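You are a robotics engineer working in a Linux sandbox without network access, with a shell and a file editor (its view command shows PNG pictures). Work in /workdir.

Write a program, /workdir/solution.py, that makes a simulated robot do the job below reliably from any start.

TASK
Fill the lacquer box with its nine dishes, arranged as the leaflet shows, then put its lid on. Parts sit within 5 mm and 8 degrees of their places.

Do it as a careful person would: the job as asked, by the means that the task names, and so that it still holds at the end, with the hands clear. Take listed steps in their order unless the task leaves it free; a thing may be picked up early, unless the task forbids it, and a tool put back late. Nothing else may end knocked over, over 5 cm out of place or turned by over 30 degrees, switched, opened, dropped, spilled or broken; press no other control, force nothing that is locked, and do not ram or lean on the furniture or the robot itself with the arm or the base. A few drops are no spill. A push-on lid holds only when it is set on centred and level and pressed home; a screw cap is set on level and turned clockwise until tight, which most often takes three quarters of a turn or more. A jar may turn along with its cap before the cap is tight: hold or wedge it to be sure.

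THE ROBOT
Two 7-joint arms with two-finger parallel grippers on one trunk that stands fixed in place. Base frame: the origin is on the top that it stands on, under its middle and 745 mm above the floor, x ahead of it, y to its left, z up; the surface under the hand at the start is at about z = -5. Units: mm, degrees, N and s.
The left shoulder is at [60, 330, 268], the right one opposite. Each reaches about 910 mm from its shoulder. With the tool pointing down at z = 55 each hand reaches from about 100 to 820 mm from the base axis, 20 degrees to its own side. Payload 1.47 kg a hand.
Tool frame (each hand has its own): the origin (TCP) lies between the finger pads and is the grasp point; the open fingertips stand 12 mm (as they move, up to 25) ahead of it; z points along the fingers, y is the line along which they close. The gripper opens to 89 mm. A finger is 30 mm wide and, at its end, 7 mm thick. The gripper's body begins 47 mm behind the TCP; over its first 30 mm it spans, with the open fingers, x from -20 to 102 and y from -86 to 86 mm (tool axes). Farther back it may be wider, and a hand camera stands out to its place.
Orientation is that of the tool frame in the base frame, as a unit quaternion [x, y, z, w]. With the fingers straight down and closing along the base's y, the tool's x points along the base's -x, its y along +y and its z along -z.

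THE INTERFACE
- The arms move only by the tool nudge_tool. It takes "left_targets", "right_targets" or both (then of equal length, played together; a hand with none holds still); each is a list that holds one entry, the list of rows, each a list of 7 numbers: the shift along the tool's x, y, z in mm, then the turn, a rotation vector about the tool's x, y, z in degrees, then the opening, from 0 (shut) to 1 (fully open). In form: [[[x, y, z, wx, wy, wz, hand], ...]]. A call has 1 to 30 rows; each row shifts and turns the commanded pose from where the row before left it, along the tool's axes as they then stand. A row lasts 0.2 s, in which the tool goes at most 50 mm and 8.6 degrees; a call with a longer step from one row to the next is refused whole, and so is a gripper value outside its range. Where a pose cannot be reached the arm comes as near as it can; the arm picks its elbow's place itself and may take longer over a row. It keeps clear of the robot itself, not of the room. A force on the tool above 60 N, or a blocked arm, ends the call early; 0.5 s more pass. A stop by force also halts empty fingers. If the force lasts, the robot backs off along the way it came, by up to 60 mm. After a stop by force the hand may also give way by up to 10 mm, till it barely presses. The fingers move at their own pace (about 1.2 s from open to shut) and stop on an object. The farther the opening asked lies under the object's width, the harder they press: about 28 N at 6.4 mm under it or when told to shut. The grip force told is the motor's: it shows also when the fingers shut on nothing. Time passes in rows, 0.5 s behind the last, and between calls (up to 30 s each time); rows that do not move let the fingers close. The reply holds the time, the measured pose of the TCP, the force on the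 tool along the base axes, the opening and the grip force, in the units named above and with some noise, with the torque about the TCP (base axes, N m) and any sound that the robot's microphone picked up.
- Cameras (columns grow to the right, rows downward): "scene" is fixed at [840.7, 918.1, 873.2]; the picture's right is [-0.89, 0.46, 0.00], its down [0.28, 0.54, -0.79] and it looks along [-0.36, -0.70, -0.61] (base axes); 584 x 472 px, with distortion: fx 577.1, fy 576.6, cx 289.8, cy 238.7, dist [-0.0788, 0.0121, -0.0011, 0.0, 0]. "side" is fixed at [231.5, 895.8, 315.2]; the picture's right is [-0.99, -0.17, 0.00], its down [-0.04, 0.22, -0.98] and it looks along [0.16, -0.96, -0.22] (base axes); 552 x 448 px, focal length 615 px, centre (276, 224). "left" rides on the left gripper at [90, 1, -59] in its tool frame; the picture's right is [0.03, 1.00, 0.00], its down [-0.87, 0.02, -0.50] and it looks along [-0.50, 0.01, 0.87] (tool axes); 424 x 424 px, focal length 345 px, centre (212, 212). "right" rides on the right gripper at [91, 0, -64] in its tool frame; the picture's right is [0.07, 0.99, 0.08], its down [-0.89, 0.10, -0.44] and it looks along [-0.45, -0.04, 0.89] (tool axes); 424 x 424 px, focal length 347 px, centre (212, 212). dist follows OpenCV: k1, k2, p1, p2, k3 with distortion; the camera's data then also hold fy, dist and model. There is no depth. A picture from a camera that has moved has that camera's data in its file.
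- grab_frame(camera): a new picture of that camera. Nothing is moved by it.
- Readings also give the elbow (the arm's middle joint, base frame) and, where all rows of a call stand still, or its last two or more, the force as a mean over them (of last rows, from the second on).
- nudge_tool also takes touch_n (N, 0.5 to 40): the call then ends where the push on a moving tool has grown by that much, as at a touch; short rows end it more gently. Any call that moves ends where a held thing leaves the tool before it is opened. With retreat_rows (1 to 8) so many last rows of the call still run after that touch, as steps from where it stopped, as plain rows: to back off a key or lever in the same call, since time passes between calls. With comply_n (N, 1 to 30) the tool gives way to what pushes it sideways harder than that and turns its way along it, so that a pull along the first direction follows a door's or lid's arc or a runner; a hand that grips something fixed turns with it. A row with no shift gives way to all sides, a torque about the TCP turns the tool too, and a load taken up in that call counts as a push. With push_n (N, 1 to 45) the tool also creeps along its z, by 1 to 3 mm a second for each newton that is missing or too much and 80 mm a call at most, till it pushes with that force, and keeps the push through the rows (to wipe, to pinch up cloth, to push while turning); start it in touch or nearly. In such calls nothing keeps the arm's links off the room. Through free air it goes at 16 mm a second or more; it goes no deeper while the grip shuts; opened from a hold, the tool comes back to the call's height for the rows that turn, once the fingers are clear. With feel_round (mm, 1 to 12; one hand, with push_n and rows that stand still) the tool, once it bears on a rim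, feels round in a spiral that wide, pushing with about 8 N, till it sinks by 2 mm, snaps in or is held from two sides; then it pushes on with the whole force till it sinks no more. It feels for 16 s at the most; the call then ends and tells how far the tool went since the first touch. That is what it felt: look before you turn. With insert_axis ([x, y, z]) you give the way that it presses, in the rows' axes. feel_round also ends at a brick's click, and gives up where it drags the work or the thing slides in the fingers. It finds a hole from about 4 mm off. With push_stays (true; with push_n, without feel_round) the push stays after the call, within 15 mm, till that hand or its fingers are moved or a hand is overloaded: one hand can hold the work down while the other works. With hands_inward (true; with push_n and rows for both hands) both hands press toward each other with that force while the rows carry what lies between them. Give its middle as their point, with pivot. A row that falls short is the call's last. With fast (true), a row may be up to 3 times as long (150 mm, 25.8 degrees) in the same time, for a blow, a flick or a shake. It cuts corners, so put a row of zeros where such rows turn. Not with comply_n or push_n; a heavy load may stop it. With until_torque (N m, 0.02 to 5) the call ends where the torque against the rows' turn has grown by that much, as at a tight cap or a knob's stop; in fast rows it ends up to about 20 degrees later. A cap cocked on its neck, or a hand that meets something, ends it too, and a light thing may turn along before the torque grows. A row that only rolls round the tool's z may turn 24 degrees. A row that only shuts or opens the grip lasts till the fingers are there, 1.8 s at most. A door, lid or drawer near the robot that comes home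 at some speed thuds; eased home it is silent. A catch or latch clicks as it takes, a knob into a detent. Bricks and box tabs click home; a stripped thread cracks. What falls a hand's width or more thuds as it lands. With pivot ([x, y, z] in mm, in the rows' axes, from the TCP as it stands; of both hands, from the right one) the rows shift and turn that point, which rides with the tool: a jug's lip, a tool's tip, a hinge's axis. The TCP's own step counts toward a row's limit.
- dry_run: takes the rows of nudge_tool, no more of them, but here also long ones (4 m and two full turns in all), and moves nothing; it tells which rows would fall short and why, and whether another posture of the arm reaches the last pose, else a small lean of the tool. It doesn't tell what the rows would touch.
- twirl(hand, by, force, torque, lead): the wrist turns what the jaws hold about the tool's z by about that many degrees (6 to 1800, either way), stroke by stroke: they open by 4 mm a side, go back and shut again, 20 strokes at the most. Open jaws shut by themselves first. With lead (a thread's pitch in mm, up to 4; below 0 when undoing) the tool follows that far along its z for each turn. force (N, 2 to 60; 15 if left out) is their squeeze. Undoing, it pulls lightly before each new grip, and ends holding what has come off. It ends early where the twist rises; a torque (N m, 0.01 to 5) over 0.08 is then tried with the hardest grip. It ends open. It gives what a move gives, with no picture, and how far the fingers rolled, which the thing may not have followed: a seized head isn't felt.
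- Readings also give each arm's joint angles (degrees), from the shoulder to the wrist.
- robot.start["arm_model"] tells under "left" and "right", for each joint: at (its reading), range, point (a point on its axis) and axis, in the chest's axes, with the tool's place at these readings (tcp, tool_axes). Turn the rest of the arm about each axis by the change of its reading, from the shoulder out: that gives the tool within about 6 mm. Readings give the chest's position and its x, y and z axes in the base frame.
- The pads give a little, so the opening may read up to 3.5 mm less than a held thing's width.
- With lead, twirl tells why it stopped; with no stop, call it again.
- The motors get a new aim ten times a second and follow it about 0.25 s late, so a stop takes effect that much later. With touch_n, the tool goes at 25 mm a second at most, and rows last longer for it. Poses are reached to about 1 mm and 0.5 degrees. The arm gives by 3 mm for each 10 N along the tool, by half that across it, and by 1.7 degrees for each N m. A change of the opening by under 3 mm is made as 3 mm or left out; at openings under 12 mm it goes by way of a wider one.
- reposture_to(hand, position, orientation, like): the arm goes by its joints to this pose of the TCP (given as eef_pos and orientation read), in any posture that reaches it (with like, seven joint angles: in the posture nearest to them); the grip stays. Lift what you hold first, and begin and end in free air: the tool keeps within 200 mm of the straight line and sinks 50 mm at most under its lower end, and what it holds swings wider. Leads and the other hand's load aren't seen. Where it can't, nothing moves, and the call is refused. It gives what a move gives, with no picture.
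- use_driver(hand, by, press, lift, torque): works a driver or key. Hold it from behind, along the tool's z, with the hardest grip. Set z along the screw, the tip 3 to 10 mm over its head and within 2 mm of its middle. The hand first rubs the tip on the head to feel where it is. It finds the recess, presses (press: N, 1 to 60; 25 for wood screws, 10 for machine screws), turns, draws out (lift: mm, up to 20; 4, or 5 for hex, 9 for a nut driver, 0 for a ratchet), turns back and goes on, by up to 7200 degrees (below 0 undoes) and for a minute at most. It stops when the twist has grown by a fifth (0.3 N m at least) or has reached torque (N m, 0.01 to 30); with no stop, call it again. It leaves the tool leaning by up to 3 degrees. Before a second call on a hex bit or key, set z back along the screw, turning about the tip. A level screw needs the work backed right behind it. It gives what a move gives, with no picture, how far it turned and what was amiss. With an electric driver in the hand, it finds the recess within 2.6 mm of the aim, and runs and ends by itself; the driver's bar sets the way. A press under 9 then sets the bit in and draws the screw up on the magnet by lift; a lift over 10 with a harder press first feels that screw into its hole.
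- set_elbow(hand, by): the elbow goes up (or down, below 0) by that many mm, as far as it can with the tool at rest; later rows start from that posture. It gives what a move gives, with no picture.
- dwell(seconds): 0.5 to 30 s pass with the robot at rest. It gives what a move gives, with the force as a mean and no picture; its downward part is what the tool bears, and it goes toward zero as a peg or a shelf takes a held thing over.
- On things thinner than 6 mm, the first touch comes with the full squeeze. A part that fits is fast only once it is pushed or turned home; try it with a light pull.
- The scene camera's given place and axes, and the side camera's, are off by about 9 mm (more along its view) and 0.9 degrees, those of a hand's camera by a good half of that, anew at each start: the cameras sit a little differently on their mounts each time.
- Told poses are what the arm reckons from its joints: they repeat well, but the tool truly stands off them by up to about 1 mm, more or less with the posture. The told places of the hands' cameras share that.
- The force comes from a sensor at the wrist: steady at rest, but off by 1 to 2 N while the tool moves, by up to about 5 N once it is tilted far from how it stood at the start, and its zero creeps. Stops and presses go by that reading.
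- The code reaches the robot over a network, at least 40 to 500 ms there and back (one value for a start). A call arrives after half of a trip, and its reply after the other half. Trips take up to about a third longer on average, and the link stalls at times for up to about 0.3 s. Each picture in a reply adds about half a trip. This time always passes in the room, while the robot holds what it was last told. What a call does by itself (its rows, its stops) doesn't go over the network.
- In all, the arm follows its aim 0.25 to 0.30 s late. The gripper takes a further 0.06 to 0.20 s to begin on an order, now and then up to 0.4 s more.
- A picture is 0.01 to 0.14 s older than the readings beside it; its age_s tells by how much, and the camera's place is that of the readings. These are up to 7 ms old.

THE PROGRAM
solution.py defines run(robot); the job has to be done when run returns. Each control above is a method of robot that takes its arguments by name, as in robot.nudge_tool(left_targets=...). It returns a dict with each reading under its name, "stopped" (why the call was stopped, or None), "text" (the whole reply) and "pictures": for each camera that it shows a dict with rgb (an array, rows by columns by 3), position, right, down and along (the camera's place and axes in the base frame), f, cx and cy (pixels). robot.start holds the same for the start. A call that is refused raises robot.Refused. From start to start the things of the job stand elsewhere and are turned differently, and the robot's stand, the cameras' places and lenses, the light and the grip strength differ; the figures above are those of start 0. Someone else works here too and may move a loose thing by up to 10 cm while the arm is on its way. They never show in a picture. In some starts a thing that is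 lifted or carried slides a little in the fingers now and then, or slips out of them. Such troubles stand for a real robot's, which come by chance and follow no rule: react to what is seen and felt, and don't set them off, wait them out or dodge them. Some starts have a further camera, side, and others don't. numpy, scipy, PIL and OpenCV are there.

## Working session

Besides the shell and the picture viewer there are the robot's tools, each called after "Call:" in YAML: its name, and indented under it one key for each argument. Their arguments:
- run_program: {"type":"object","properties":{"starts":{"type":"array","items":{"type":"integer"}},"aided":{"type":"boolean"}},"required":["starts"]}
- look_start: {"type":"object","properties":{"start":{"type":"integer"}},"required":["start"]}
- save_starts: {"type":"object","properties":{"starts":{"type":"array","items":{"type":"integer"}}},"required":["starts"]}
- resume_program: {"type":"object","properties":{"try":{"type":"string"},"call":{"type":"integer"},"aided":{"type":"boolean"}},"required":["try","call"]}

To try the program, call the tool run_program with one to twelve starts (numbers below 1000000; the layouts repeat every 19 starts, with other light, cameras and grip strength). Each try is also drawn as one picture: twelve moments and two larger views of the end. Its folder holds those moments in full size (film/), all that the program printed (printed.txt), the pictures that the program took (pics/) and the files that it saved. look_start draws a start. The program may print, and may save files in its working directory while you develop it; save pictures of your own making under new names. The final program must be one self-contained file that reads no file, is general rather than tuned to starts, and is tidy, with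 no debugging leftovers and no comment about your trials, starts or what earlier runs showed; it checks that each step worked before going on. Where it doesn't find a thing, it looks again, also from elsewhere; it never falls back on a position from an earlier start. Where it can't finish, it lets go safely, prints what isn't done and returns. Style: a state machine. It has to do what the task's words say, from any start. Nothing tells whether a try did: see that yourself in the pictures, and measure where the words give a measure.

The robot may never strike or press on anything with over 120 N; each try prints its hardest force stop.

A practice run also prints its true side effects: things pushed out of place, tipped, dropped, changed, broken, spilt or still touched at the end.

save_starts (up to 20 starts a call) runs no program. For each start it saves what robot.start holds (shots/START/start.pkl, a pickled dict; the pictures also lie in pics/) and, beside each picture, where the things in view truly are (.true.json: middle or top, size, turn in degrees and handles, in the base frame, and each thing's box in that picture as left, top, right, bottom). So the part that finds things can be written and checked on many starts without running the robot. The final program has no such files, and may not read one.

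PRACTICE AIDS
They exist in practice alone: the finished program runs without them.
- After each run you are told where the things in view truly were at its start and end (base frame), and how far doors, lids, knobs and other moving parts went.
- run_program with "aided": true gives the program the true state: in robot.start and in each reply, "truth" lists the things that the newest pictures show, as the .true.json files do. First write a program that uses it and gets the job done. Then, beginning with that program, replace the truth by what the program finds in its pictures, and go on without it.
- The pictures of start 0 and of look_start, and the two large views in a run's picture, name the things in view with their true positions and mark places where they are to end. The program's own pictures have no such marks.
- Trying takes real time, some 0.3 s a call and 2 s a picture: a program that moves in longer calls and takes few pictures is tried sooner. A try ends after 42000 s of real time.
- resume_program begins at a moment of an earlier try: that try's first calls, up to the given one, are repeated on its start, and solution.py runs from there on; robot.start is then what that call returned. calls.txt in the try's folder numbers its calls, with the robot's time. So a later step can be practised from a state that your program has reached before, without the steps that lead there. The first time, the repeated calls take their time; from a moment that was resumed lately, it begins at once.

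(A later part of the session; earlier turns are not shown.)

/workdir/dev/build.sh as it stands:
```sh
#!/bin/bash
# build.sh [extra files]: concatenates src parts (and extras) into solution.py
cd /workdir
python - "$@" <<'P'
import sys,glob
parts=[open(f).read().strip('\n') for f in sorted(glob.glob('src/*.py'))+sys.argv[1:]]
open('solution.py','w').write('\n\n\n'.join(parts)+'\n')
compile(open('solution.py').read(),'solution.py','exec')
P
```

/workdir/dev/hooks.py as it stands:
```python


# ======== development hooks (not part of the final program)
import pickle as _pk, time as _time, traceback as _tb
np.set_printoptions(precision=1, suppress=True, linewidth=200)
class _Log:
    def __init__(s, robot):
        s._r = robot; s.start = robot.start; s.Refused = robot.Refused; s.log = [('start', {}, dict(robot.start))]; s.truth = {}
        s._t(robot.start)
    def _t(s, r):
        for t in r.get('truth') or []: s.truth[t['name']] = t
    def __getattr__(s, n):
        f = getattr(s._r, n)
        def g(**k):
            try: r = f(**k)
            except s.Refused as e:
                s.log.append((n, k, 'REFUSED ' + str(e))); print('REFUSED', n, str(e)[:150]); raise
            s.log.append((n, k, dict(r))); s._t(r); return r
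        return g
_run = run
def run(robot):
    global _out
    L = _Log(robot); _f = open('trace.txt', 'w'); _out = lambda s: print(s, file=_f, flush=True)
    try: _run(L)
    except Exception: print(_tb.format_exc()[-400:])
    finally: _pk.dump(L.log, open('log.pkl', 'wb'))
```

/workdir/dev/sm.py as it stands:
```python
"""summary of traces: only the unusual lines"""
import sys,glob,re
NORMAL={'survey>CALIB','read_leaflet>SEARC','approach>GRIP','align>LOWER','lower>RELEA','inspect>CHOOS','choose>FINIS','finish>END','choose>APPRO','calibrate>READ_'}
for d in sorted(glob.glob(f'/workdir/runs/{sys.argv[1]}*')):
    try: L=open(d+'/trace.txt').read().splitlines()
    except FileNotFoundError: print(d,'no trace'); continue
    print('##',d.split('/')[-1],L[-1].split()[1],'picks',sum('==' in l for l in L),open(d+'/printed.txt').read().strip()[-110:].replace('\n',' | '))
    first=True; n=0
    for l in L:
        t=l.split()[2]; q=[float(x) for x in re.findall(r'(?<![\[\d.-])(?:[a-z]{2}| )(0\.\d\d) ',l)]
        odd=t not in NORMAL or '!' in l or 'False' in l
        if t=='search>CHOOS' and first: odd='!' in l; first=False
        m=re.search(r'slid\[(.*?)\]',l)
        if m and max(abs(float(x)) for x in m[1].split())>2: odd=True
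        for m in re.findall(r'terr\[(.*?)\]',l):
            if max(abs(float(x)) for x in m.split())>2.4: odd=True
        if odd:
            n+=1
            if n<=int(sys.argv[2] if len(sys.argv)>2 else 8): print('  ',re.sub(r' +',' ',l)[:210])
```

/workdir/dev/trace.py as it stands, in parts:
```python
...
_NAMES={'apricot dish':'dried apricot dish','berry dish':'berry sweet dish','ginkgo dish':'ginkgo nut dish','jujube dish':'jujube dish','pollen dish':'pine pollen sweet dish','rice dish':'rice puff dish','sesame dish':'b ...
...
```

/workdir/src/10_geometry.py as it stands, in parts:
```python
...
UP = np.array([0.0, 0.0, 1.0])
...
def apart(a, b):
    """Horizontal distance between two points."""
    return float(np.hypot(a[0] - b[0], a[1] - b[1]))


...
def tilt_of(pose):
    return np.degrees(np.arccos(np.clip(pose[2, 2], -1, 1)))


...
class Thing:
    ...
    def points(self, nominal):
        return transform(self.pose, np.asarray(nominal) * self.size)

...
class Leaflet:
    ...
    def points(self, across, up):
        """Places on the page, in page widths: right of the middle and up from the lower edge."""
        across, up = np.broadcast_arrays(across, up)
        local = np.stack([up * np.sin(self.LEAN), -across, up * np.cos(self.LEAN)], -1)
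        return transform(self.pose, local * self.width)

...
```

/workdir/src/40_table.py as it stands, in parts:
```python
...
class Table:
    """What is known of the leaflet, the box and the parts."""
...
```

View /workdir/view/drops.png

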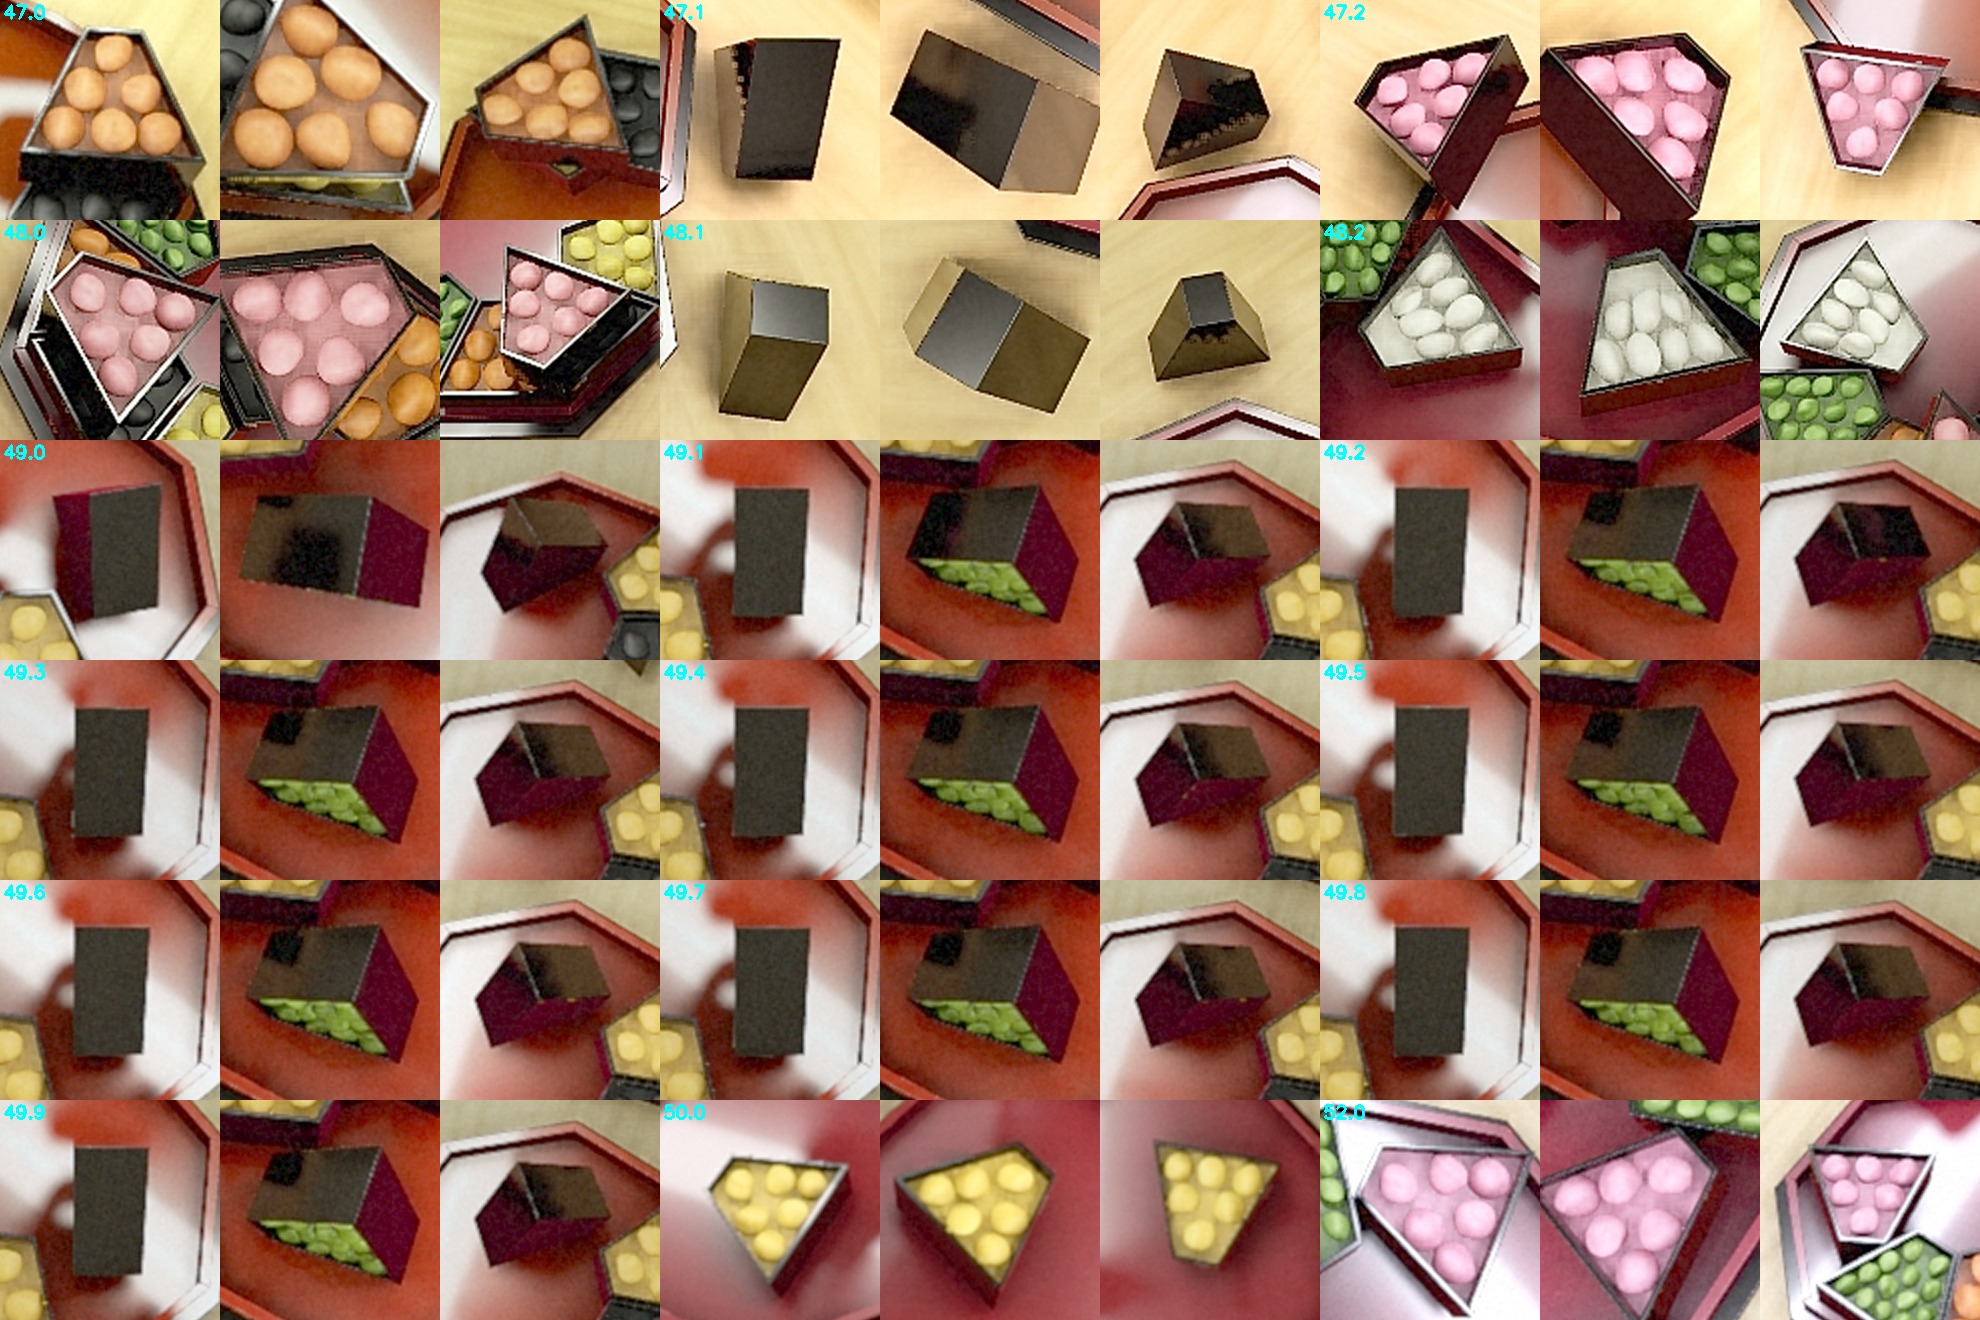

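```bash
cd /workdir/dev && cat >> trace.py <<'P'
_D=[]; _find_fallen=Table.find_fallen
def _ff(s,name,views):
    import pickle,time
    t=_CUR['truth'].get(_NAMES[name]); pack=lambda p:(p.name,p.pose,p.size)
    if len(_D)<14 and t:
        _D.append(dict(name=name,truth=t,lost=pack(s.lost[name]),parts=[pack(p) for p in s.parts.values()],box=pack(s.box),leaflet=(s.leaflet.pose,s.leaflet.width),places=s.places,
            views=[dict(v.__dict__,rgb=v.rgb.astype(np.uint8),mount=v.mount.error) for v in views]))
        pickle.dump(_D,open('drops.pkl','wb'))
    r=_find_fallen(s,name,views); p=s.parts.get(name)
    _NOTES.append(f"!fallen {name[:3]} {len(views)}v "+(f"tilt{tilt_of(p.pose):.0f} " if p else 'none ')+(f"true tilt{t['tilt']} r{apart(t['centre'],s.box.position):.0f}" if t else '')+(f" err{np.linalg.norm(p.points(UP*p.shape.height/2)-t['centre']):.0f}" if p and t else ''))
    return r
Table.find_fallen=_ff
P
python plantest.py && ./build.sh dev/trace.py dev/hooks.py
```

```text
0 True ber:l20 wal:r-20
1 True pol:r30 pin:l-20
2 True pol:l-20 ses:l-20 apr:l-10C wal:l40C
3 True ses:l10 ber:l-30 ric:r-20
4 True juj:r-20
5 True pin:r-20
6 True apr:r-10
7 True gin:r-20 ber:r-10 ric:r10 juj:r-10
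8 True apr:l-10 juj:l50
9 True ric:r-20
10 True 
11 True pol:r-20 gin:r-30
12 True pol:r-10
13 True 
14 True ses:l-20
15 True pin:l-10
16 True ric:r-20 pin:l-10
17 True ber:l10 juj:r-20
18 True ric:r-20
```

Call:
run_program:
  starts: [57,58,62,63,65,66,67,68,69,71,72,73]
  aided: true

```text
start 57: the program ran to its end; ended at 697 s after 357 calls; force stops 0; side effects: none; picture: runs/020_start57/film.png
truly, at the start (base frame, mm): lacquer box base middle [337.0, -26.0, 5.0], turned 89.0 degrees; jujube dish middle [424.0, -316.0, 11.0], turned -143.0 degrees; rice puff dish middle [287.0, 300.0, 11.0], turned 54.0 degrees; ginkgo nut dish middle [268.0, -454.0, 11.0], turned 146.0 degrees; dried apricot dish middle [533.0, 83.0, 11.0], turned -8.0 degrees; black sesame sweet dish middle [385.0, -445.0, 11.0], turned 151.0 degrees; pine pollen sweet dish middle [377.0, 123.0, 11.0], turned 71.0 degrees; berry sweet dish middle [144.0, 171.0, 11.0], turned -34.0 degrees; walnut dish middle [197.0, -267.0, 11.0], turned -73.0 degrees; pine nut cup middle [478.0, -182.0, 18.0], turned -113.0 degrees; lacquer box lid middle [546.0, 302.0, 34.0], turned -16.0 degrees; lacquer box leaflet middle [721.0, -132.0, 118.0], turned -98.0 degrees
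truly, at the end (base frame, mm): lacquer box base middle [336.0, -25.0, 5.0], turned 88.0 degrees; jujube dish middle [279.0, -23.0, 18.0], turned 178.0 degrees; rice puff dish middle [294.0, -66.0, 18.0], turned -137.0 degrees; ginkgo nut dish middle [336.0, -84.0, 18.0], turned -92.0 degrees; dried apricot dish middle [377.0, -67.0, 18.0], turned -47.0 degrees; black sesame sweet dish middle [394.0, -27.0, 18.0], turned -2.0 degrees; pine pollen sweet dish middle [379.0, 15.0, 18.0], turned 43.0 degrees; berry sweet dish middle [339.0, 34.0, 18.0], turned 88.0 degrees; walnut dish middle [296.0, 18.0, 18.0], turned 133.0 degrees; pine nut cup middle [337.0, -25.0, 26.0], turned -91.0 degrees; lacquer box lid middle [337.0, -26.0, 41.0], turned -46.0 degrees
The box is filled and its lid is on.

start 58: the program ran to its end; ended at 760 s after 356 calls; force stops 0; side effects: none; picture: runs/020_start58/film.png
truly, at the start (base frame, mm): lacquer box base middle [412.0, 49.0, 2.0], turned -106.0 degrees; jujube dish middle [356.0, 567.0, 7.0], turned 159.0 degrees; rice puff dish middle [385.0, -204.0, 7.0], turned 1.0 degrees; ginkgo nut dish middle [278.0, 205.0, 7.0], turned 142.0 degrees; dried apricot dish middle [320.0, -127.0, 7.0], turned 16.0 degrees; black sesame sweet dish middle [280.0, 397.0, 7.0], turned -177.0 degrees; pine pollen sweet dish middle [200.0, -220.0, 7.0], turned 40.0 degrees; berry sweet dish middle [230.0, 97.0, 7.0], turned 68.0 degrees; walnut dish middle [201.0, 513.0, 7.0], turned -27.0 degrees; pine nut cup middle [120.0, -37.0, 15.0], turned 152.0 degrees; lacquer box lid middle [669.0, 461.0, 32.0], turned 141.0 degrees; lacquer box leaflet middle [642.0, -19.0, 122.0], turned -109.0 degrees
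truly, at the end (base frame, mm): lacquer box base middle [413.0, 50.0, 2.0], turned -107.0 degrees; jujube dish middle [356.0, 66.0, 15.0], turned 163.0 degrees; rice puff dish middle [359.0, 20.0, 15.0], turned -152.0 degrees; ginkgo nut dish middle [396.0, -9.0, 15.0], turned -107.0 degrees; dried apricot dish middle [441.0, -4.0, 15.0], turned -62.0 degrees; black sesame sweet dish middle [471.0, 33.0, 15.0], turned -16.0 degrees; pine pollen sweet dish middle [466.0, 79.0, 15.0], turned 28.0 degrees; berry sweet dish middle [431.0, 108.0, 15.0], turned 73.0 degrees; walnut dish middle [383.0, 103.0, 15.0], turned 118.0 degrees; pine nut cup middle [413.0, 50.0, 23.0], turned -152.0 degrees; lacquer box lid middle [412.0, 50.0, 39.0], turned 118.0 degrees
The box is filled and its lid is on.

start 62: the program ran to its end; ended at 608 s after 328 calls; force stops 0; side effects: none; picture: runs/020_start62/film.png
truly, at the start (base frame, mm): lacquer box base middle [468.0, -101.0, 4.0], turned -88.0 degrees; jujube dish middle [620.0, -253.0, 10.0], turned -129.0 degrees; rice puff dish middle [271.0, 151.0, 10.0], turned 106.0 degrees; ginkgo nut dish middle [329.0, -249.0, 10.0], turned 42.0 degrees; dried apricot dish middle [492.0, -312.0, 10.0], turned -34.0 degrees; black sesame sweet dish middle [498.0, -520.0, 10.0], turned -86.0 degrees; pine pollen sweet dish middle [227.0, 25.0, 10.0], turned -153.0 degrees; berry sweet dish middle [251.0, 275.0, 10.0], turned -59.0 degrees; walnut dish middle [460.0, 83.0, 10.0], turned -108.0 degrees; pine nut cup middle [205.0, -423.0, 18.0], turned -66.0 degrees; lacquer box lid middle [460.0, 346.0, 35.0], turned -84.0 degrees; lacquer box leaflet middle [741.0, -71.0, 134.0], turned -76.0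 degrees
truly, at the end (base frame, mm): lacquer box base middle [468.0, -101.0, 4.0], turned -88.0 degrees; jujube dish middle [407.0, -104.0, 18.0], turned -178.0 degrees; rice puff dish middle [427.0, -147.0, 18.0], turned -133.0 degrees; ginkgo nut dish middle [472.0, -163.0, 18.0], turned -87.0 degrees; dried apricot dish middle [515.0, -142.0, 18.0], turned -43.0 degrees; black sesame sweet dish middle [531.0, -97.0, 18.0], turned 3.0 degrees; pine pollen sweet dish middle [511.0, -55.0, 18.0], turned 47.0 degrees; berry sweet dish middle [467.0, -39.0, 18.0], turned 93.0 degrees; walnut dish middle [423.0, -58.0, 18.0], turned 137.0 degrees; pine nut cup middle [468.0, -100.0, 26.0], turned 2.0 degrees; lacquer box lid middle [470.0, -102.0, 42.0], turned -132.0 degrees
The box is filled and its lid is on.

start 63: the program ran to its end; ended at 662 s after 324 calls; force stops 0; side effects: none; picture: runs/020_start63/film.png
truly, at the start (base frame, mm): lacquer box base middle [298.0, 14.0, 3.0], turned 79.0 degrees; jujube dish middle [243.0, 229.0, 9.0], turned -81.0 degrees; rice puff dish middle [259.0, 328.0, 9.0], turned 111.0 degrees; ginkgo nut dish middle [384.0, -307.0, 9.0], turned -82.0 degrees; dried apricot dish middle [258.0, -353.0, 9.0], turned 105.0 degrees; black sesame sweet dish middle [479.0, -395.0, 9.0], turned 116.0 degrees; pine pollen sweet dish middle [498.0, 38.0, 9.0], turned 163.0 degrees; berry sweet dish middle [526.0, 139.0, 9.0], turned 165.0 degrees; walnut dish middle [509.0, -84.0, 9.0], turned -9.0 degrees; pine nut cup middle [401.0, -209.0, 17.0], turned 160.0 degrees; lacquer box lid middle [550.0, 367.0, 35.0], turned -139.0 degrees; lacquer box leaflet middle [731.0, -97.0, 118.0], turned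 -86.0 degrees
truly, at the end (base frame, mm): lacquer box base middle [298.0, 14.0, 3.0], turned 79.0 degrees; jujube dish middle [235.0, 27.0, 18.0], turned 170.0 degrees; rice puff dish middle [244.0, -22.0, 18.0], turned -146.0 degrees; ginkgo nut dish middle [286.0, -50.0, 18.0], turned -101.0 degrees; dried apricot dish middle [335.0, -39.0, 18.0], turned -56.0 degrees; black sesame sweet dish middle [361.0, 3.0, 18.0], turned -11.0 degrees; pine pollen sweet dish middle [351.0, 49.0, 18.0], turned 34.0 degrees; berry sweet dish middle [311.0, 77.0, 18.0], turned 79.0 degrees; walnut dish middle [262.0, 68.0, 18.0], turned 124.0 degrees; pine nut cup middle [297.0, 15.0, 25.0], turned 169.0 degrees; lacquer box lid middle [296.0, 14.0, 42.0], turned 169.0 degrees
The box is filled and its lid is on.

start 65: the program ran to its end; ended at 490 s after 228 calls; force stops 0; side effects: none; picture: runs/020_start65/film.png
truly, at the start (base frame, mm): lacquer box base middle [362.0, -60.0, 1.0], turned -63.0 degrees; jujube dish middle [25.0, 212.0, 6.0], turned 80.0 degrees; rice puff dish middle [515.0, -309.0, 6.0], turned -97.0 degrees; ginkgo nut dish middle [141.0, 68.0, 6.0], turned -105.0 degrees; dried apricot dish middle [114.0, -74.0, 6.0], turned 30.0 degrees; black sesame sweet dish middle [355.0, -468.0, 6.0], turned 131.0 degrees; pine pollen sweet dish middle [510.0, -201.0, 6.0], turned -103.0 degrees; berry sweet dish middle [298.0, -350.0, 6.0], turned -1.0 degrees; walnut dish middle [294.0, 174.0, 6.0], turned -131.0 degrees; pine nut cup middle [168.0, -156.0, 13.0], turned -72.0 degrees; lacquer box lid middle [293.0, 357.0, 29.0], turned 176.0 degrees; lacquer box leaflet middle [611.0, 64.0, 129.0], turned -62.0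 degrees
truly, at the end (base frame, mm): lacquer box base middle [362.0, -60.0, 1.0], turned -63.0 degrees; jujube dish middle [25.0, 212.0, 6.0], turned 80.0 degrees; rice puff dish middle [515.0, -309.0, 6.0], turned -97.0 degrees; ginkgo nut dish middle [141.0, 68.0, 6.0], turned -105.0 degrees; dried apricot dish middle [114.0, -74.0, 6.0], turned 30.0 degrees; black sesame sweet dish middle [423.0, -38.0, 20.0], turned 37.0 degrees; pine pollen sweet dish middle [380.0, -4.0, 14.0], turned 71.0 degrees; berry sweet dish middle [298.0, -350.0, 6.0], turned -1.0 degrees; walnut dish middle [294.0, 174.0, 6.0], turned -131.0 degrees; pine nut cup middle [168.0, -156.0, 13.0], turned -72.0 degrees; lacquer box lid middle [293.0, 357.0, 29.0], turned 176.0 degrees
Not found: sesame dish
Not in place: lid, pine nut cup, apricot dish, berry dish, ginkgo dish, jujube dish, rice dish, sesame dish, walnut dish

start 66: the program ran to its end; ended at 644 s after 330 calls; force stops 0; side effects: none; picture: runs/020_start66/film.png
truly, at the start (base frame, mm): lacquer box base middle [281.0, -47.0, 10.0], turned -86.0 degrees; jujube dish middle [437.0, -376.0, 15.0], turned -2.0 degrees; rice puff dish middle [217.0, -335.0, 15.0], turned 32.0 degrees; ginkgo nut dish middle [477.0, -104.0, 15.0], turned -111.0 degrees; dried apricot dish middle [270.0, 299.0, 15.0], turned 136.0 degrees; black sesame sweet dish middle [478.0, 134.0, 15.0], turned -175.0 degrees; pine pollen sweet dish middle [474.0, 28.0, 15.0], turned -153.0 degrees; berry sweet dish middle [317.0, -270.0, 15.0], turned -67.0 degrees; walnut dish middle [515.0, -267.0, 15.0], turned 160.0 degrees; pine nut cup middle [212.0, 176.0, 23.0], turned 143.0 degrees; lacquer box lid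 middle [479.0, 313.0, 41.0], turned -84.0 degrees; lacquer box leaflet middle [703.0, -134.0, 139.0], turned -86.0 degrees
truly, at the end (base frame, mm): lacquer box base middle [281.0, -47.0, 10.0], turned -85.0 degrees; jujube dish middle [217.0, -51.0, 24.0], turned -175.0 degrees; rice puff dish middle [238.0, -95.0, 24.0], turned -130.0 degrees; ginkgo nut dish middle [287.0, -111.0, 24.0], turned -85.0 degrees; dried apricot dish middle [331.0, -87.0, 24.0], turned -40.0 degrees; black sesame sweet dish middle [346.0, -40.0, 24.0], turned 5.0 degrees; pine pollen sweet dish middle [323.0, 3.0, 24.0], turned 50.0 degrees; berry sweet dish middle [276.0, 18.0, 24.0], turned 95.0 degrees; walnut dish middle [232.0, -4.0, 24.0], turned 140.0 degrees; pine nut cup middle [281.0, -47.0, 32.0], turned -130.0 degrees; lacquer box lid middle [280.0, -46.0, 49.0], turned -130.0 degrees
The box is filled and its lid is on.

start 67: the program ran to its end; ended at 557 s after 318 calls; force stops 0; side effects: none; picture: runs/020_start67/film.png
truly, at the start (base frame, mm): lacquer box base middle [314.0, 21.0, 4.0], turned 67.0 degrees; jujube dish middle [434.0, -80.0, 9.0], turned -7.0 degrees; rice puff dish middle [311.0, -195.0, 9.0], turned -122.0 degrees; ginkgo nut dish middle [508.0, 153.0, 9.0], turned -17.0 degrees; dried apricot dish middle [375.0, -319.0, 9.0], turned -113.0 degrees; black sesame sweet dish middle [385.0, 289.0, 9.0], turned -59.0 degrees; pine pollen sweet dish middle [197.0, -140.0, 9.0], turned 140.0 degrees; berry sweet dish middle [465.0, -236.0, 9.0], turned -58.0 degrees; walnut dish middle [367.0, 153.0, 9.0], turned 22.0 degrees; pine nut cup middle [368.0, 383.0, 16.0], turned -62.0 degrees; lacquer box lid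 middle [587.0, 372.0, 32.0], turned 146.0 degrees; lacquer box leaflet middle [684.0, -45.0, 137.0], turned -102.0 degrees
truly, at the end (base frame, mm): lacquer box base middle [308.0, 23.0, 4.0], turned 67.0 degrees; jujube dish middle [257.0, 45.0, 17.0], turned 157.0 degrees; rice puff dish middle [254.0, 2.0, 17.0], turned -158.0 degrees; ginkgo nut dish middle [285.0, -31.0, 17.0], turned -114.0 degrees; dried apricot dish middle [330.0, -31.0, 17.0], turned -68.0 degrees; black sesame sweet dish middle [361.0, 0.0, 17.0], turned -23.0 degrees; pine pollen sweet dish middle [362.0, 44.0, 17.0], turned 21.0 degrees; berry sweet dish middle [331.0, 76.0, 17.0], turned 67.0 degrees; walnut dish middle [287.0, 77.0, 17.0], turned 112.0 degrees; pine nut cup middle [308.0, 22.0, 24.0], turned -158.0 degrees; lacquer box lid middle [308.0, 24.0, 39.0], turned 66.0 degrees
The box is filled and its lid is on.

start 68: the program ran to its end; ended at 936 s after 1309 calls; force stops 0; side effects: none; picture: runs/020_start68/film.png
truly, at the start (base frame, mm): lacquer box base middle [346.0, -111.0, 6.0], turned -139.0 degrees; jujube dish middle [375.0, 322.0, 12.0], turned 160.0 degrees; rice puff dish middle [595.0, -319.0, 12.0], turned -156.0 degrees; ginkgo nut dish middle [199.0, -404.0, 12.0], turned -34.0 degrees; dried apricot dish middle [153.0, 109.0, 12.0], turned 19.0 degrees; black sesame sweet dish middle [585.0, -223.0, 12.0], turned -146.0 degrees; pine pollen sweet dish middle [146.0, 194.0, 12.0], turned 66.0 degrees; berry sweet dish middle [540.0, 45.0, 12.0], turned -111.0 degrees; walnut dish middle [430.0, -319.0, 12.0], turned 150.0 degrees; pine nut cup middle [463.0, -489.0, 20.0], turned 16.0 degrees; lacquer box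 lid middle [574.0, 314.0, 37.0], turned 64.0 degrees; lacquer box leaflet middle [742.0, -168.0, 127.0], turned -78.0 degrees
truly, at the end (base frame, mm): lacquer box base middle [346.0, -110.0, 6.0], turned -139.0 degrees; jujube dish middle [283.0, -106.0, 20.0], turned 176.0 degrees; rice puff dish middle [299.0, -153.0, 20.0], turned -139.0 degrees; ginkgo nut dish middle [343.0, -173.0, 20.0], turned -94.0 degrees; dried apricot dish middle [388.0, -157.0, 20.0], turned -50.0 degrees; black sesame sweet dish middle [409.0, -114.0, 20.0], turned -4.0 degrees; pine pollen sweet dish middle [394.0, -70.0, 20.0], turned 41.0 degrees; berry sweet dish middle [352.0, -48.0, 20.0], turned 86.0 degrees; walnut dish middle [306.0, -62.0, 20.0], turned 131.0 degrees; pine nut cup middle [347.0, -109.0, 28.0], turned 86.0 degrees; lacquer box lid middle [347.0, -111.0, 44.0], turned -4.0 degrees
The box is filled and its lid is on.

start 69: the program ran to its end; ended at 630 s after 331 calls; force stops 0; side effects: none; picture: runs/020_start69/film.png
truly, at the start (base frame, mm): lacquer box base middle [469.0, -79.0, 3.0], turned -171.0 degrees; jujube dish middle [190.0, 130.0, 8.0], turned 169.0 degrees; rice puff dish middle [573.0, -475.0, 8.0], turned -161.0 degrees; ginkgo nut dish middle [224.0, -32.0, 8.0], turned 148.0 degrees; dried apricot dish middle [625.0, -283.0, 8.0], turned -162.0 degrees; black sesame sweet dish middle [533.0, 123.0, 8.0], turned 114.0 degrees; pine pollen sweet dish middle [259.0, -362.0, 8.0], turned -126.0 degrees; berry sweet dish middle [400.0, -422.0, 8.0], turned 31.0 degrees; walnut dish middle [232.0, -140.0, 8.0], turned 170.0 degrees; pine nut cup middle [506.0, -305.0, 16.0], turned 30.0 degrees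; lacquer box lid middle [514.0, 292.0, 33.0], turned -120.0 degrees; lacquer box leaflet middle [733.0, -48.0, 117.0], turned -75.0 degrees; shed crock middle [848.0, -539.0, 63.0], turned -85.0 degrees
truly, at the end (base frame, mm): lacquer box base middle [470.0, -80.0, 3.0], turned -171.0 degrees; jujube dish middle [412.0, -89.0, 16.0], turned -170.0 degrees; rice puff dish middle [435.0, -129.0, 16.0], turned -126.0 degrees; ginkgo nut dish middle [479.0, -139.0, 16.0], turned -81.0 degrees; dried apricot dish middle [519.0, -114.0, 16.0], turned -36.0 degrees; black sesame sweet dish middle [529.0, -70.0, 16.0], turned 9.0 degrees; pine pollen sweet dish middle [505.0, -31.0, 16.0], turned 54.0 degrees; berry sweet dish middle [461.0, -20.0, 16.0], turned 98.0 degrees; walnut dish middle [421.0, -44.0, 16.0], turned 144.0 degrees; pine nut cup middle [470.0, -81.0, 24.0], turned 54.0 degrees; lacquer box lid middle [470.0, -80.0, 40.0], turned -171.0 degrees
The box is filled and its lid is on.

start 71: the program ran to its end; ended at 583 s after 309 calls; force stops 0; side effects: none; picture: runs/020_start71/film.png
truly, at the start (base frame, mm): lacquer box base middle [270.0, -25.0, 10.0], turned -102.0 degrees; jujube dish middle [350.0, -230.0, 16.0], turned -109.0 degrees; rice puff dish middle [518.0, 83.0, 16.0], turned 116.0 degrees; ginkgo nut dish middle [442.0, -190.0, 16.0], turned 55.0 degrees; dried apricot dish middle [467.0, 213.0, 16.0], turned 179.0 degrees; black sesame sweet dish middle [217.0, 215.0, 16.0], turned 143.0 degrees; pine pollen sweet dish middle [503.0, -69.0, 16.0], turned 88.0 degrees; berry sweet dish middle [403.0, 132.0, 16.0], turned -82.0 degrees; walnut dish middle [292.0, -398.0, 16.0], turned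 -22.0 degrees; pine nut cup middle [225.0, -207.0, 24.0], turned -64.0 degrees; lacquer box lid middle [692.0, 295.0, 42.0], turned -24.0 degrees; lacquer box leaflet middle [680.0, -93.0, 135.0], turned -100.0 degrees
truly, at the end (base frame, mm): lacquer box base middle [269.0, -23.0, 10.0], turned -102.0 degrees; jujube dish middle [207.0, -10.0, 24.0], turned 168.0 degrees; rice puff dish middle [215.0, -58.0, 24.0], turned -147.0 degrees; ginkgo nut dish middle [256.0, -86.0, 24.0], turned -103.0 degrees; black sesame sweet dish middle [332.0, -36.0, 24.0], turned -13.0 degrees; pine pollen sweet dish middle [322.0, 12.0, 24.0], turned 33.0 degrees; walnut dish middle [234.0, 31.0, 24.0], turned 123.0 degrees; pine nut cup middle [269.0, -24.0, 32.0], turned -147.0 degrees; lacquer box lid middle [268.0, -23.0, 49.0], turned -58.0 degrees
The box is filled and its lid is on.

start 72: the program ran to its end; ended at 882 s after 1245 calls; force stops 0; side effects: none; picture: runs/020_start72/film.png
truly, at the start (base frame, mm): lacquer box base middle [317.0, 121.0, 4.0], turned -142.0 degrees; jujube dish middle [489.0, 442.0, 10.0], turned -52.0 degrees; rice puff dish middle [390.0, -50.0, 10.0], turned -33.0 degrees; ginkgo nut dish middle [133.0, 87.0, 10.0], turned 19.0 degrees; dried apricot dish middle [223.0, -35.0, 10.0], turned 128.0 degrees; black sesame sweet dish middle [166.0, -177.0, 10.0], turned 104.0 degrees; pine pollen sweet dish middle [488.0, 196.0, 10.0], turned -137.0 degrees; berry sweet dish middle [418.0, 316.0, 10.0], turned -142.0 degrees; walnut dish middle [539.0, 298.0, 10.0], turned -135.0 degrees; pine nut cup middle [78.0, 158.0, 18.0], turned 87.0 degrees; lacquer box lid middle [725.0, 183.0, 36.0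], turned 41.0 degrees; lacquer box leaflet middle [428.0, -235.0, 122.0], turned -140.0 degrees
truly, at the end (base frame, mm): lacquer box base middle [317.0, 120.0, 4.0], turned -142.0 degrees; jujube dish middle [489.0, 442.0, 10.0], turned -52.0 degrees; rice puff dish middle [390.0, -50.0, 10.0], turned -33.0 degrees; ginkgo nut dish middle [266.0, 81.0, 19.0], turned -142.0 degrees; dried apricot dish middle [310.0, 56.0, 19.0], turned -97.0 degrees; black sesame sweet dish middle [356.0, 70.0, 19.0], turned -52.0 degrees; pine pollen sweet dish middle [381.0, 113.0, 19.0], turned -7.0 degrees; berry sweet dish middle [368.0, 160.0, 19.0], turned 38.0 degrees; walnut dish middle [539.0, 298.0, 10.0], turned -135.0 degrees; pine nut cup middle [78.0, 158.0, 18.0], turned 87.0 degrees; lacquer box lid middle [725.0, 183.0, 36.0], turned 41.0 degrees; lacquer box leaflet middle [428.0, -235.0, 122.0], turned -140.0 degrees; shed crock middle [50.0, -566.0, 72.0], turned -139.0 degrees
Found no way to put the walnut dish in its place.
Not in place: lid, pine nut cup, jujube dish, rice dish, walnut dish

start 73: the program ran to its end; ended at 665 s after 350 calls; force stops 0; side effects: none; picture: runs/020_start73/film.png
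truly, at the start (base frame, mm): lacquer box base middle [400.0, -18.0, 1.0], turned 23.0 degrees; jujube dish middle [289.0, -241.0, 6.0], turned -72.0 degrees; rice puff dish middle [234.0, -358.0, 6.0], turned 95.0 degrees; ginkgo nut dish middle [207.0, -21.0, 6.0], turned -88.0 degrees; dried apricot dish middle [196.0, 136.0, 6.0], turned 114.0 degrees; black sesame sweet dish middle [292.0, 366.0, 6.0], turned -82.0 degrees; pine pollen sweet dish middle [387.0, -351.0, 6.0], turned 20.0 degrees; berry sweet dish middle [398.0, -214.0, 6.0], turned 12.0 degrees; walnut dish middle [147.0, -127.0, 6.0], turned 107.0 degrees; pine nut cup middle [222.0, 252.0, 13.0], turned 145.0 degrees; lacquer box lid middle [504.0, 373.0, 29.0], turned -8.0 degrees; lacquer box leaflet middle [660.0, -127.0, 117.0], turned -97.0 degrees; shed crock middle [701.0, -519.0, 64.0], turned -81.0 degrees
truly, at the end (base frame, mm): lacquer box base middle [398.0, -14.0, 1.0], turned 23.0 degrees; jujube dish middle [347.0, 5.0, 13.0], turned 158.0 degrees; rice puff dish middle [346.0, -37.0, 13.0], turned -157.0 degrees; ginkgo nut dish middle [378.0, -67.0, 13.0], turned -112.0 degrees; dried apricot dish middle [421.0, -65.0, 13.0], turned -67.0 degrees; black sesame sweet dish middle [450.0, -35.0, 13.0], turned -22.0 degrees; pine pollen sweet dish middle [450.0, 8.0, 13.0], turned 23.0 degrees; berry sweet dish middle [420.0, 38.0, 13.0], turned 68.0 degrees; walnut dish middle [376.0, 39.0, 13.0], turned 113.0 degrees; pine nut cup middle [398.0, -14.0, 20.0], turned 113.0 degrees; lacquer box lid middle [399.0, -13.0, 35.0], turned -67.0 degrees
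The box is filled and its lid is on.
```

```bash
cd /workdir/dev && python sm.py 020 7 | cut -c1-200
```

```text
## 020_start57 697s picks 14 The box is filled and its lid is on.
   74 148s carry>RECOV !right short[-0.7 -0.6 0.3 -0. 0. -0. ] at[ 55.1 552.1 49.6 -73.6 0.1 0.1] stopped in row 2 (right hand): the held thing left the tool; the comma
   76 152s recover>SEARC 
   78 156s search>CHOOS lid[547 301] pin[ 478 -182] juj[ 424 -316] ses[ 385 -446] apr[534 82] wal[ 196 -267] ber[145 170] gin[ 268 -455] ric[287 299] pol[379 123] 
   105 205s carry>RECOV !right short[-170.5 -9.6 -0. -0.1 -0.1 -87.5] at[ 11.3 397.6 106.2 -26.6 -0. -0. ] stopped in row 5 (right hand): the held thing left the tool; the comma !notravel right [-14. 
   107 209s recover>SEARC 
   109 213s search>CHOOS lid[547 301] pin[ 478 -182] juj[ 424 -316] apr[534 82] wal[ 196 -267] ber[145 170] gin[ 268 -455] ric[287 299] ses[ 364 -423] 
   144 282s align>LOWER ap0.66 ap0.80 0.88 slid[ 0. 1.3 -4.8 -1.2 0.2 -0. ] terr[0.2 0.5 0.5 0.5]tilt2 box terr[ 0.5 -0.6 -0.2 0.2] 
## 020_start58 760s picks 15 The box is filled and its lid is on.
   65 137s choose>APPRO == pollen dish ('right', 0, 90, 30, False) tilt 0 
   117 257s carry>RECOV !left short[13.4 63.6 -0.4 -0. 0. 30.3] at[ -9.1 370.6 89.1 2.6 0.1 0. ] stopped in row 12 (left hand): the held thing left the tool; the comma !notravel left [ -1. 328. 89. 25
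   119 261s recover>SEARC 
   121 264s search>CHOOS lid[669 462] pin[118 -36] juj[355 568] wal[199 515] apr[ 319 -126] ber[228 97] gin[276 205] ric[ 384 -204] ses[367 401] 
   229 489s carry>RECOV !right short[-66.7 -41.6 -1. 0.4 -0.2 -72.5] at[ 35.3 403.1 89.1 -20.5 0.2 0.1] stopped in row 7 (right hand): the held thing left the tool; the comma !notravel right [ 25. 364
   231 493s recover>SEARC 
   233 497s search>CHOOS lid[669 462] pin[118 -36] juj[355 568] ric[ 393 -196] 
## 020_start62 608s picks 13 The box is filled and its lid is on.
   204 382s grip>RECOV gap -8.7 
   206 386s recover>SEARC 
   208 389s search>CHOOS lid[460 346] pin[ 205 -422] juj[ 619 -253] ric[347 149] 
   218 406s align>LOWER ri0.38 ri0.89 0.92 slid[-0.1 -0.8 -5. -0.7 0.1 -0. ] terr[-0.5 0.3 0.3 0.2]tilt1 box terr[ 0.4 0.2 -0.7 0.4] 
   243 449s choose>APPRO == pine nut cup ('right', 225, 90, -20, False) tilt 0 
   293 536s carry>RECOV !left short[ 9.9 16. 0.5 -0.2 0.1 2.1] at[-24.6 451.8 156.6 3.8 0.1 0.1] stopped in row 10 (left hand): the held thing left the tool; the comma !notravel left [-23. 441. 157. 4
   295 540s recover>SEARC 
## 020_start63 661s picks 11 The box is filled and its lid is on.
   106 216s choose>APPRO == apricot dish ('right', 0, -90, -10, False) tilt 0 
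   305 617s align>LOWER li0.91 li0.91 0.60 0.61 slid[-0.6 -0. 2.8 -0.4 -0.1 -0.4] terr[ 0.4 -1.4 2.1 0.7] box terr[ 1.1 1.4 -0.7 0.2] 
## 020_start65 490s picks 3 ce: lid, pine nut cup, apricot dish, berry dish, ginkgo dish, jujube dish, rice dish, sesame dish, walnut dish
   95 202s carry>RECOV !right short[ 70.8 -116.1 -13.4 0.1 0.2 32.1] at[ 11.1 402.5 67.6 -28. 0.1 -0. ] stopped in row 6 (right hand): the held thing left the tool; the comma !notravel right [ -8. 362
   97 206s recover>SEARC 
   99 209s search>CHOOS lid[292 357] pin[ 167 -155] juj[ 24 213] gin[140 68] wal[293 175] apr[113 -73] ric[ 515 -308] ber[ 297 -349] ses[ 379 -432] 
   109 228s align>LOWER se0.23 se0.72 0.88 slid[ -0.9 -0.7 -12.8 -2.7 0.9 -0.1] terr[-8.4 4.2 29.3 -0.5]tilt6 box terr[-0.3 -0.1 -0.5 -0.4] 
   110 229s lower>RECOV [ 0.5 -0. 37.7 0.1 2.6] !right short[ 6. 5.6 3.3 0.7 -2.5 0.1] at[ 37.7 448.7 83.3 -101. 0.9 -2.7] stopped in row 1 (right hand): the held thing left the tool; the comma
   112 233s recover>SEARC 
   220 466s search>FINIS lid[292 357] pin[ 167 -155] juj[ 24 213] gin[140 68] wal[293 175] apr[113 -73] ric[ 515 -308] ber[ 297 -349] !fallen ses 2v none true tilt15 r65 !fallen ses 3v none true tilt1
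## 020_start66 644s picks 12 The box is filled and its lid is on.
   79 161s approach>SEARC po0.01 po0.06 terr[78.8 13.2 0.7 -2.2] 
   81 165s search>CHOOS lid[479 314] pin[212 176] juj[ 436 -375] wal[ 514 -266] ses[478 135] gin[ 477 -103] apr[269 300] ber[ 316 -269] ric[ 216 -333] pol[537 78] 
   212 415s inspect>CHOOS 0.87 0.87 wa0.90 wa0.90 se0.79 se0.81 gi0.82 gi0.82 ap0.81 ap0.81 be0.78 be0.83 po0.76 po0.77 [ 1. -2.4 0. 0.2 0. ] terr[ 0.2 -2.5 -0.4 -0.3] worst 2.6 
   212 415s choose>APPRO == rice dish ('right', 0, -90, -20, False) tilt 0 
## 020_start67 557s picks 11 The box is filled and its lid is on.
   101 182s align>LOWER se0.46 se0.76 0.74 slid[ 0.3 -0.5 -5.7 -2.6 0.2 -0.5] terr[ 0.6 -0.5 0.6 -0.3]tilt2 box terr[ 1. -0.6 -0.5 0. ] 
   152 272s align>LOWER gi0.81 gi0.83 0.73 slid[-0. -1.1 -3.6 -1.6 -0.1 -0.1] terr[-0.2 -0.3 1.1 0.2]tilt1 box terr[ 0.1 -0.4 -0.5 -0.2] 
## 020_start68 936s picks 12 The box is filled and its lid is on.
   102 50s survey>CALIB !right short[ -5.2 18.3 -11.2 -0. -0.2 -23.7] at[ 7. 401.2 313.8 -98.8 -0. 0. ] 11: joint 7 at its end (1 is at the shoulder !notravel right [ 5. 414. 303. -121. 0. 0.]>[ 29. 2
   824 304s calibrate>READ_ 0.83 0.00 0.00 0.73 0.78 0.81 0.87 0.87 0.83 0.92 0.81 0.74 0.82 0.77 k 1.022 terr[ 0. 0.4 -1. -0.4] !right short[ 94.8 31.1 24.5 0.2 0.1 -35. ] at[-15.6 261.7 379.6 -27.1 
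   1033 432s search>CHOOS lid[574 314] pin[ 463 -491] wal[ 431 -318] ber[541 45] juj[375 322] ses[ 585 -223] apr[152 109] pol[146 194] ric[ 594 -319] gin[ 198 -403] !right short[124.3 8.5 -67.6 -11. 3
   1033 432s choose>APPRO == pollen dish ('right', 0, -90, -20, False) tilt 0 
   1114 578s choose>APPRO == ginkgo dish ('right', 0, 90, -30, False) tilt 0 
   1149 638s align>LOWER gi0.36 gi0.78 0.71 slid[-0.1 -0.7 -5.9 -2.3 -0. -0.1] terr[ 0.1 -0.3 1.9 0.4]tilt2 box terr[ 0.3 0.7 -1. -0.6] 
   1168 673s align>LOWER be0.32 be0.75 0.59 slid[ 0.1 0.4 -4.9 3.1 0.1 0.3] terr[-0. 0.4 1.2 -0.1]tilt3 box terr[-1. 0.6 -1. -0.1] 
## 020_start69 630s picks 11 The box is filled and its lid is on.
   72 134s choose>APPRO == pollen dish ('right', 0, 90, -10, False) tilt 0 
## 020_start71 583s picks 12 The box is filled and its lid is on.
   75 142s align>LOWER po0.63 po0.91 0.87 slid[ 0.5 -1. -4.8 -0. 0.3 -0.4] terr[-0.6 -0. -0. -0.6] box terr[-0.2 -0.4 -0.2 -0.4] 
   83 156s choose>APPRO == sesame dish ('left', 0, -90, -20, False) tilt 0 
   91 172s approach>SEARC se0.07 se0.12 terr[-40.9 -60.8 -0.2 6.9] 
   94 178s search>CHOOS lid[691 295] pin[ 223 -207] wal[ 290 -398] juj[ 349 -230] gin[ 440 -190] ber[402 132] apr[466 212] ric[517 83] ses[125 196] 
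   94 178s choose>APPRO == sesame dish ('left', 0, 90, -30, False) tilt 0 
   169 318s align>LOWER gi0.21 gi0.87 0.88 slid[-0.4 -0.3 -6.9 -1.6 0. -0.2] terr[ 0.6 -0.9 0.9 -0. ]tilt2 box terr[ 0.3 -0.1 -0.2 -0.5] 
   233 442s align>LOWER ri0.32 ri0.84 0.78 slid[ 0.3 -3.5 -8.2 -3. -0.3 0.1] terr[ 0.3 -1.3 2.6 0.4]tilt3 box terr[-0. -0.1 -0.2 -0.6] 
## 020_start72 882s picks 21  way to put the walnut dish in its place. | Not in place: lid, pine nut cup, jujube dish, rice dish, walnut dish
   102 60s survey>CALIB !left short[-6.7 -9.7 -8.4 0.2 0.2 16.1] at[ -4.8 363.2 301. 96.6 -0. 0. ] 12: the arm would meet the robot's body; sho !notravel left [ -3. 368. 293. 111. -0. -0.]>[ -29. 265.
   779 372s calibrate>READ_ 0.89 0.82 0.89 0.89 0.80 0.89 0.69 0.00 0.85 0.78 0.74 0.79 0.84 0.84 k 1.053 terr[ 1. 0.3 -0.7 0.3] !left short[ 98.6 34.2 7.4 -1.3 -29.7 53.6] at[-20.8 421. 190.5 41.6 -0
   798 390s approach>CHOOS terr[ 0. 1.5 -0.7 -0.3] !left short[-202.9 39.4 105.2 0.1 -0.2 90.1] at[ 21.2 354.3 216.1 30.1 -0. 0.1] 3: the arm would meet the robot's body; shor !notravel left [ 57. 267
   807 405s approach>CHOOS po0.89 po0.89 terr[-0.2 -1. -0.7 -0.4] !left short[-108.9 -2.3 51.3 -0.3 -0.2 2. ] at[ 16.3 366.6 201.1 120.4 -0.1 -0. ] 8: joint 2, 7 at its end (1 is at the should
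   836 431s approach>GRIP po0.75 po0.75 terr[ 0.7 -0. -0.7 -0.1] !left short[234.6 27.9 -98.4 -0.2 0.3 69.2] at[ 21.2 355. 215.3 30.1 -0. 0.1] 3: joint 7 at its end (1 is at the shoulder) !notravel le
   876 482s approach>CHOOS terr[-1.2 0.4 -0.7 -0.2] !left short[-110.4 57.1 62.2 -0. 0.2 44. ] at[-77.8 519.1 101.1 91.6 -0. 0. ] 5: joint 1, 7 at its end (1 is at the should !notravel left [-73. 401.
   876 482s choose>APPRO == sesame dish ('right', 0, -90, -10, False) tilt 0 
## 020_start73 664s picks 15 The box is filled and its lid is on.
   101 199s carry>RECOV !left short[ 7.2 112.7 -0.1 0.1 0. -15.5] at[-19.9 401.1 85.6 61. -0. 0. ] stopped in row 7 (left hand): the held thing left the tool; the comman !notravel left [ -7. 324. 85. 
   103 203s recover>SEARC 
   105 206s search>CHOOS lid[503 372] pin[222 251] juj[ 289 -240] wal[ 147 -126] ber[ 398 -213] apr[195 136] gin[207 -20] ric[ 234 -357] ses[333 317] 
   113 220s carry>RECOV !left short[ -4.4 73.6 -0.8 -0.1 -0.2 -11. ] at[-23.1 405.1 85.6 63.4 0.1 0. ] stopped in row 7 (left hand): the held thing left the tool; the comman !notravel left [-15. 353. 
   115 223s recover>SEARC 
   117 226s search>CHOOS lid[503 372] pin[222 251] juj[ 289 -240] wal[ 147 -126] ber[ 398 -213] apr[195 136] gin[207 -20] ric[ 234 -357] ses[356 284] 
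   125 241s carry>RECOV !left short[-0.4 -0.8 -0.2 -0.4 -0.1 0. ] at[-26.1 417.4 85.6 68.5 -0.1 0. ] stopped in row 8 (left hand): the held thing left the tool; the comman !notravel left [-26. 420. 85
```

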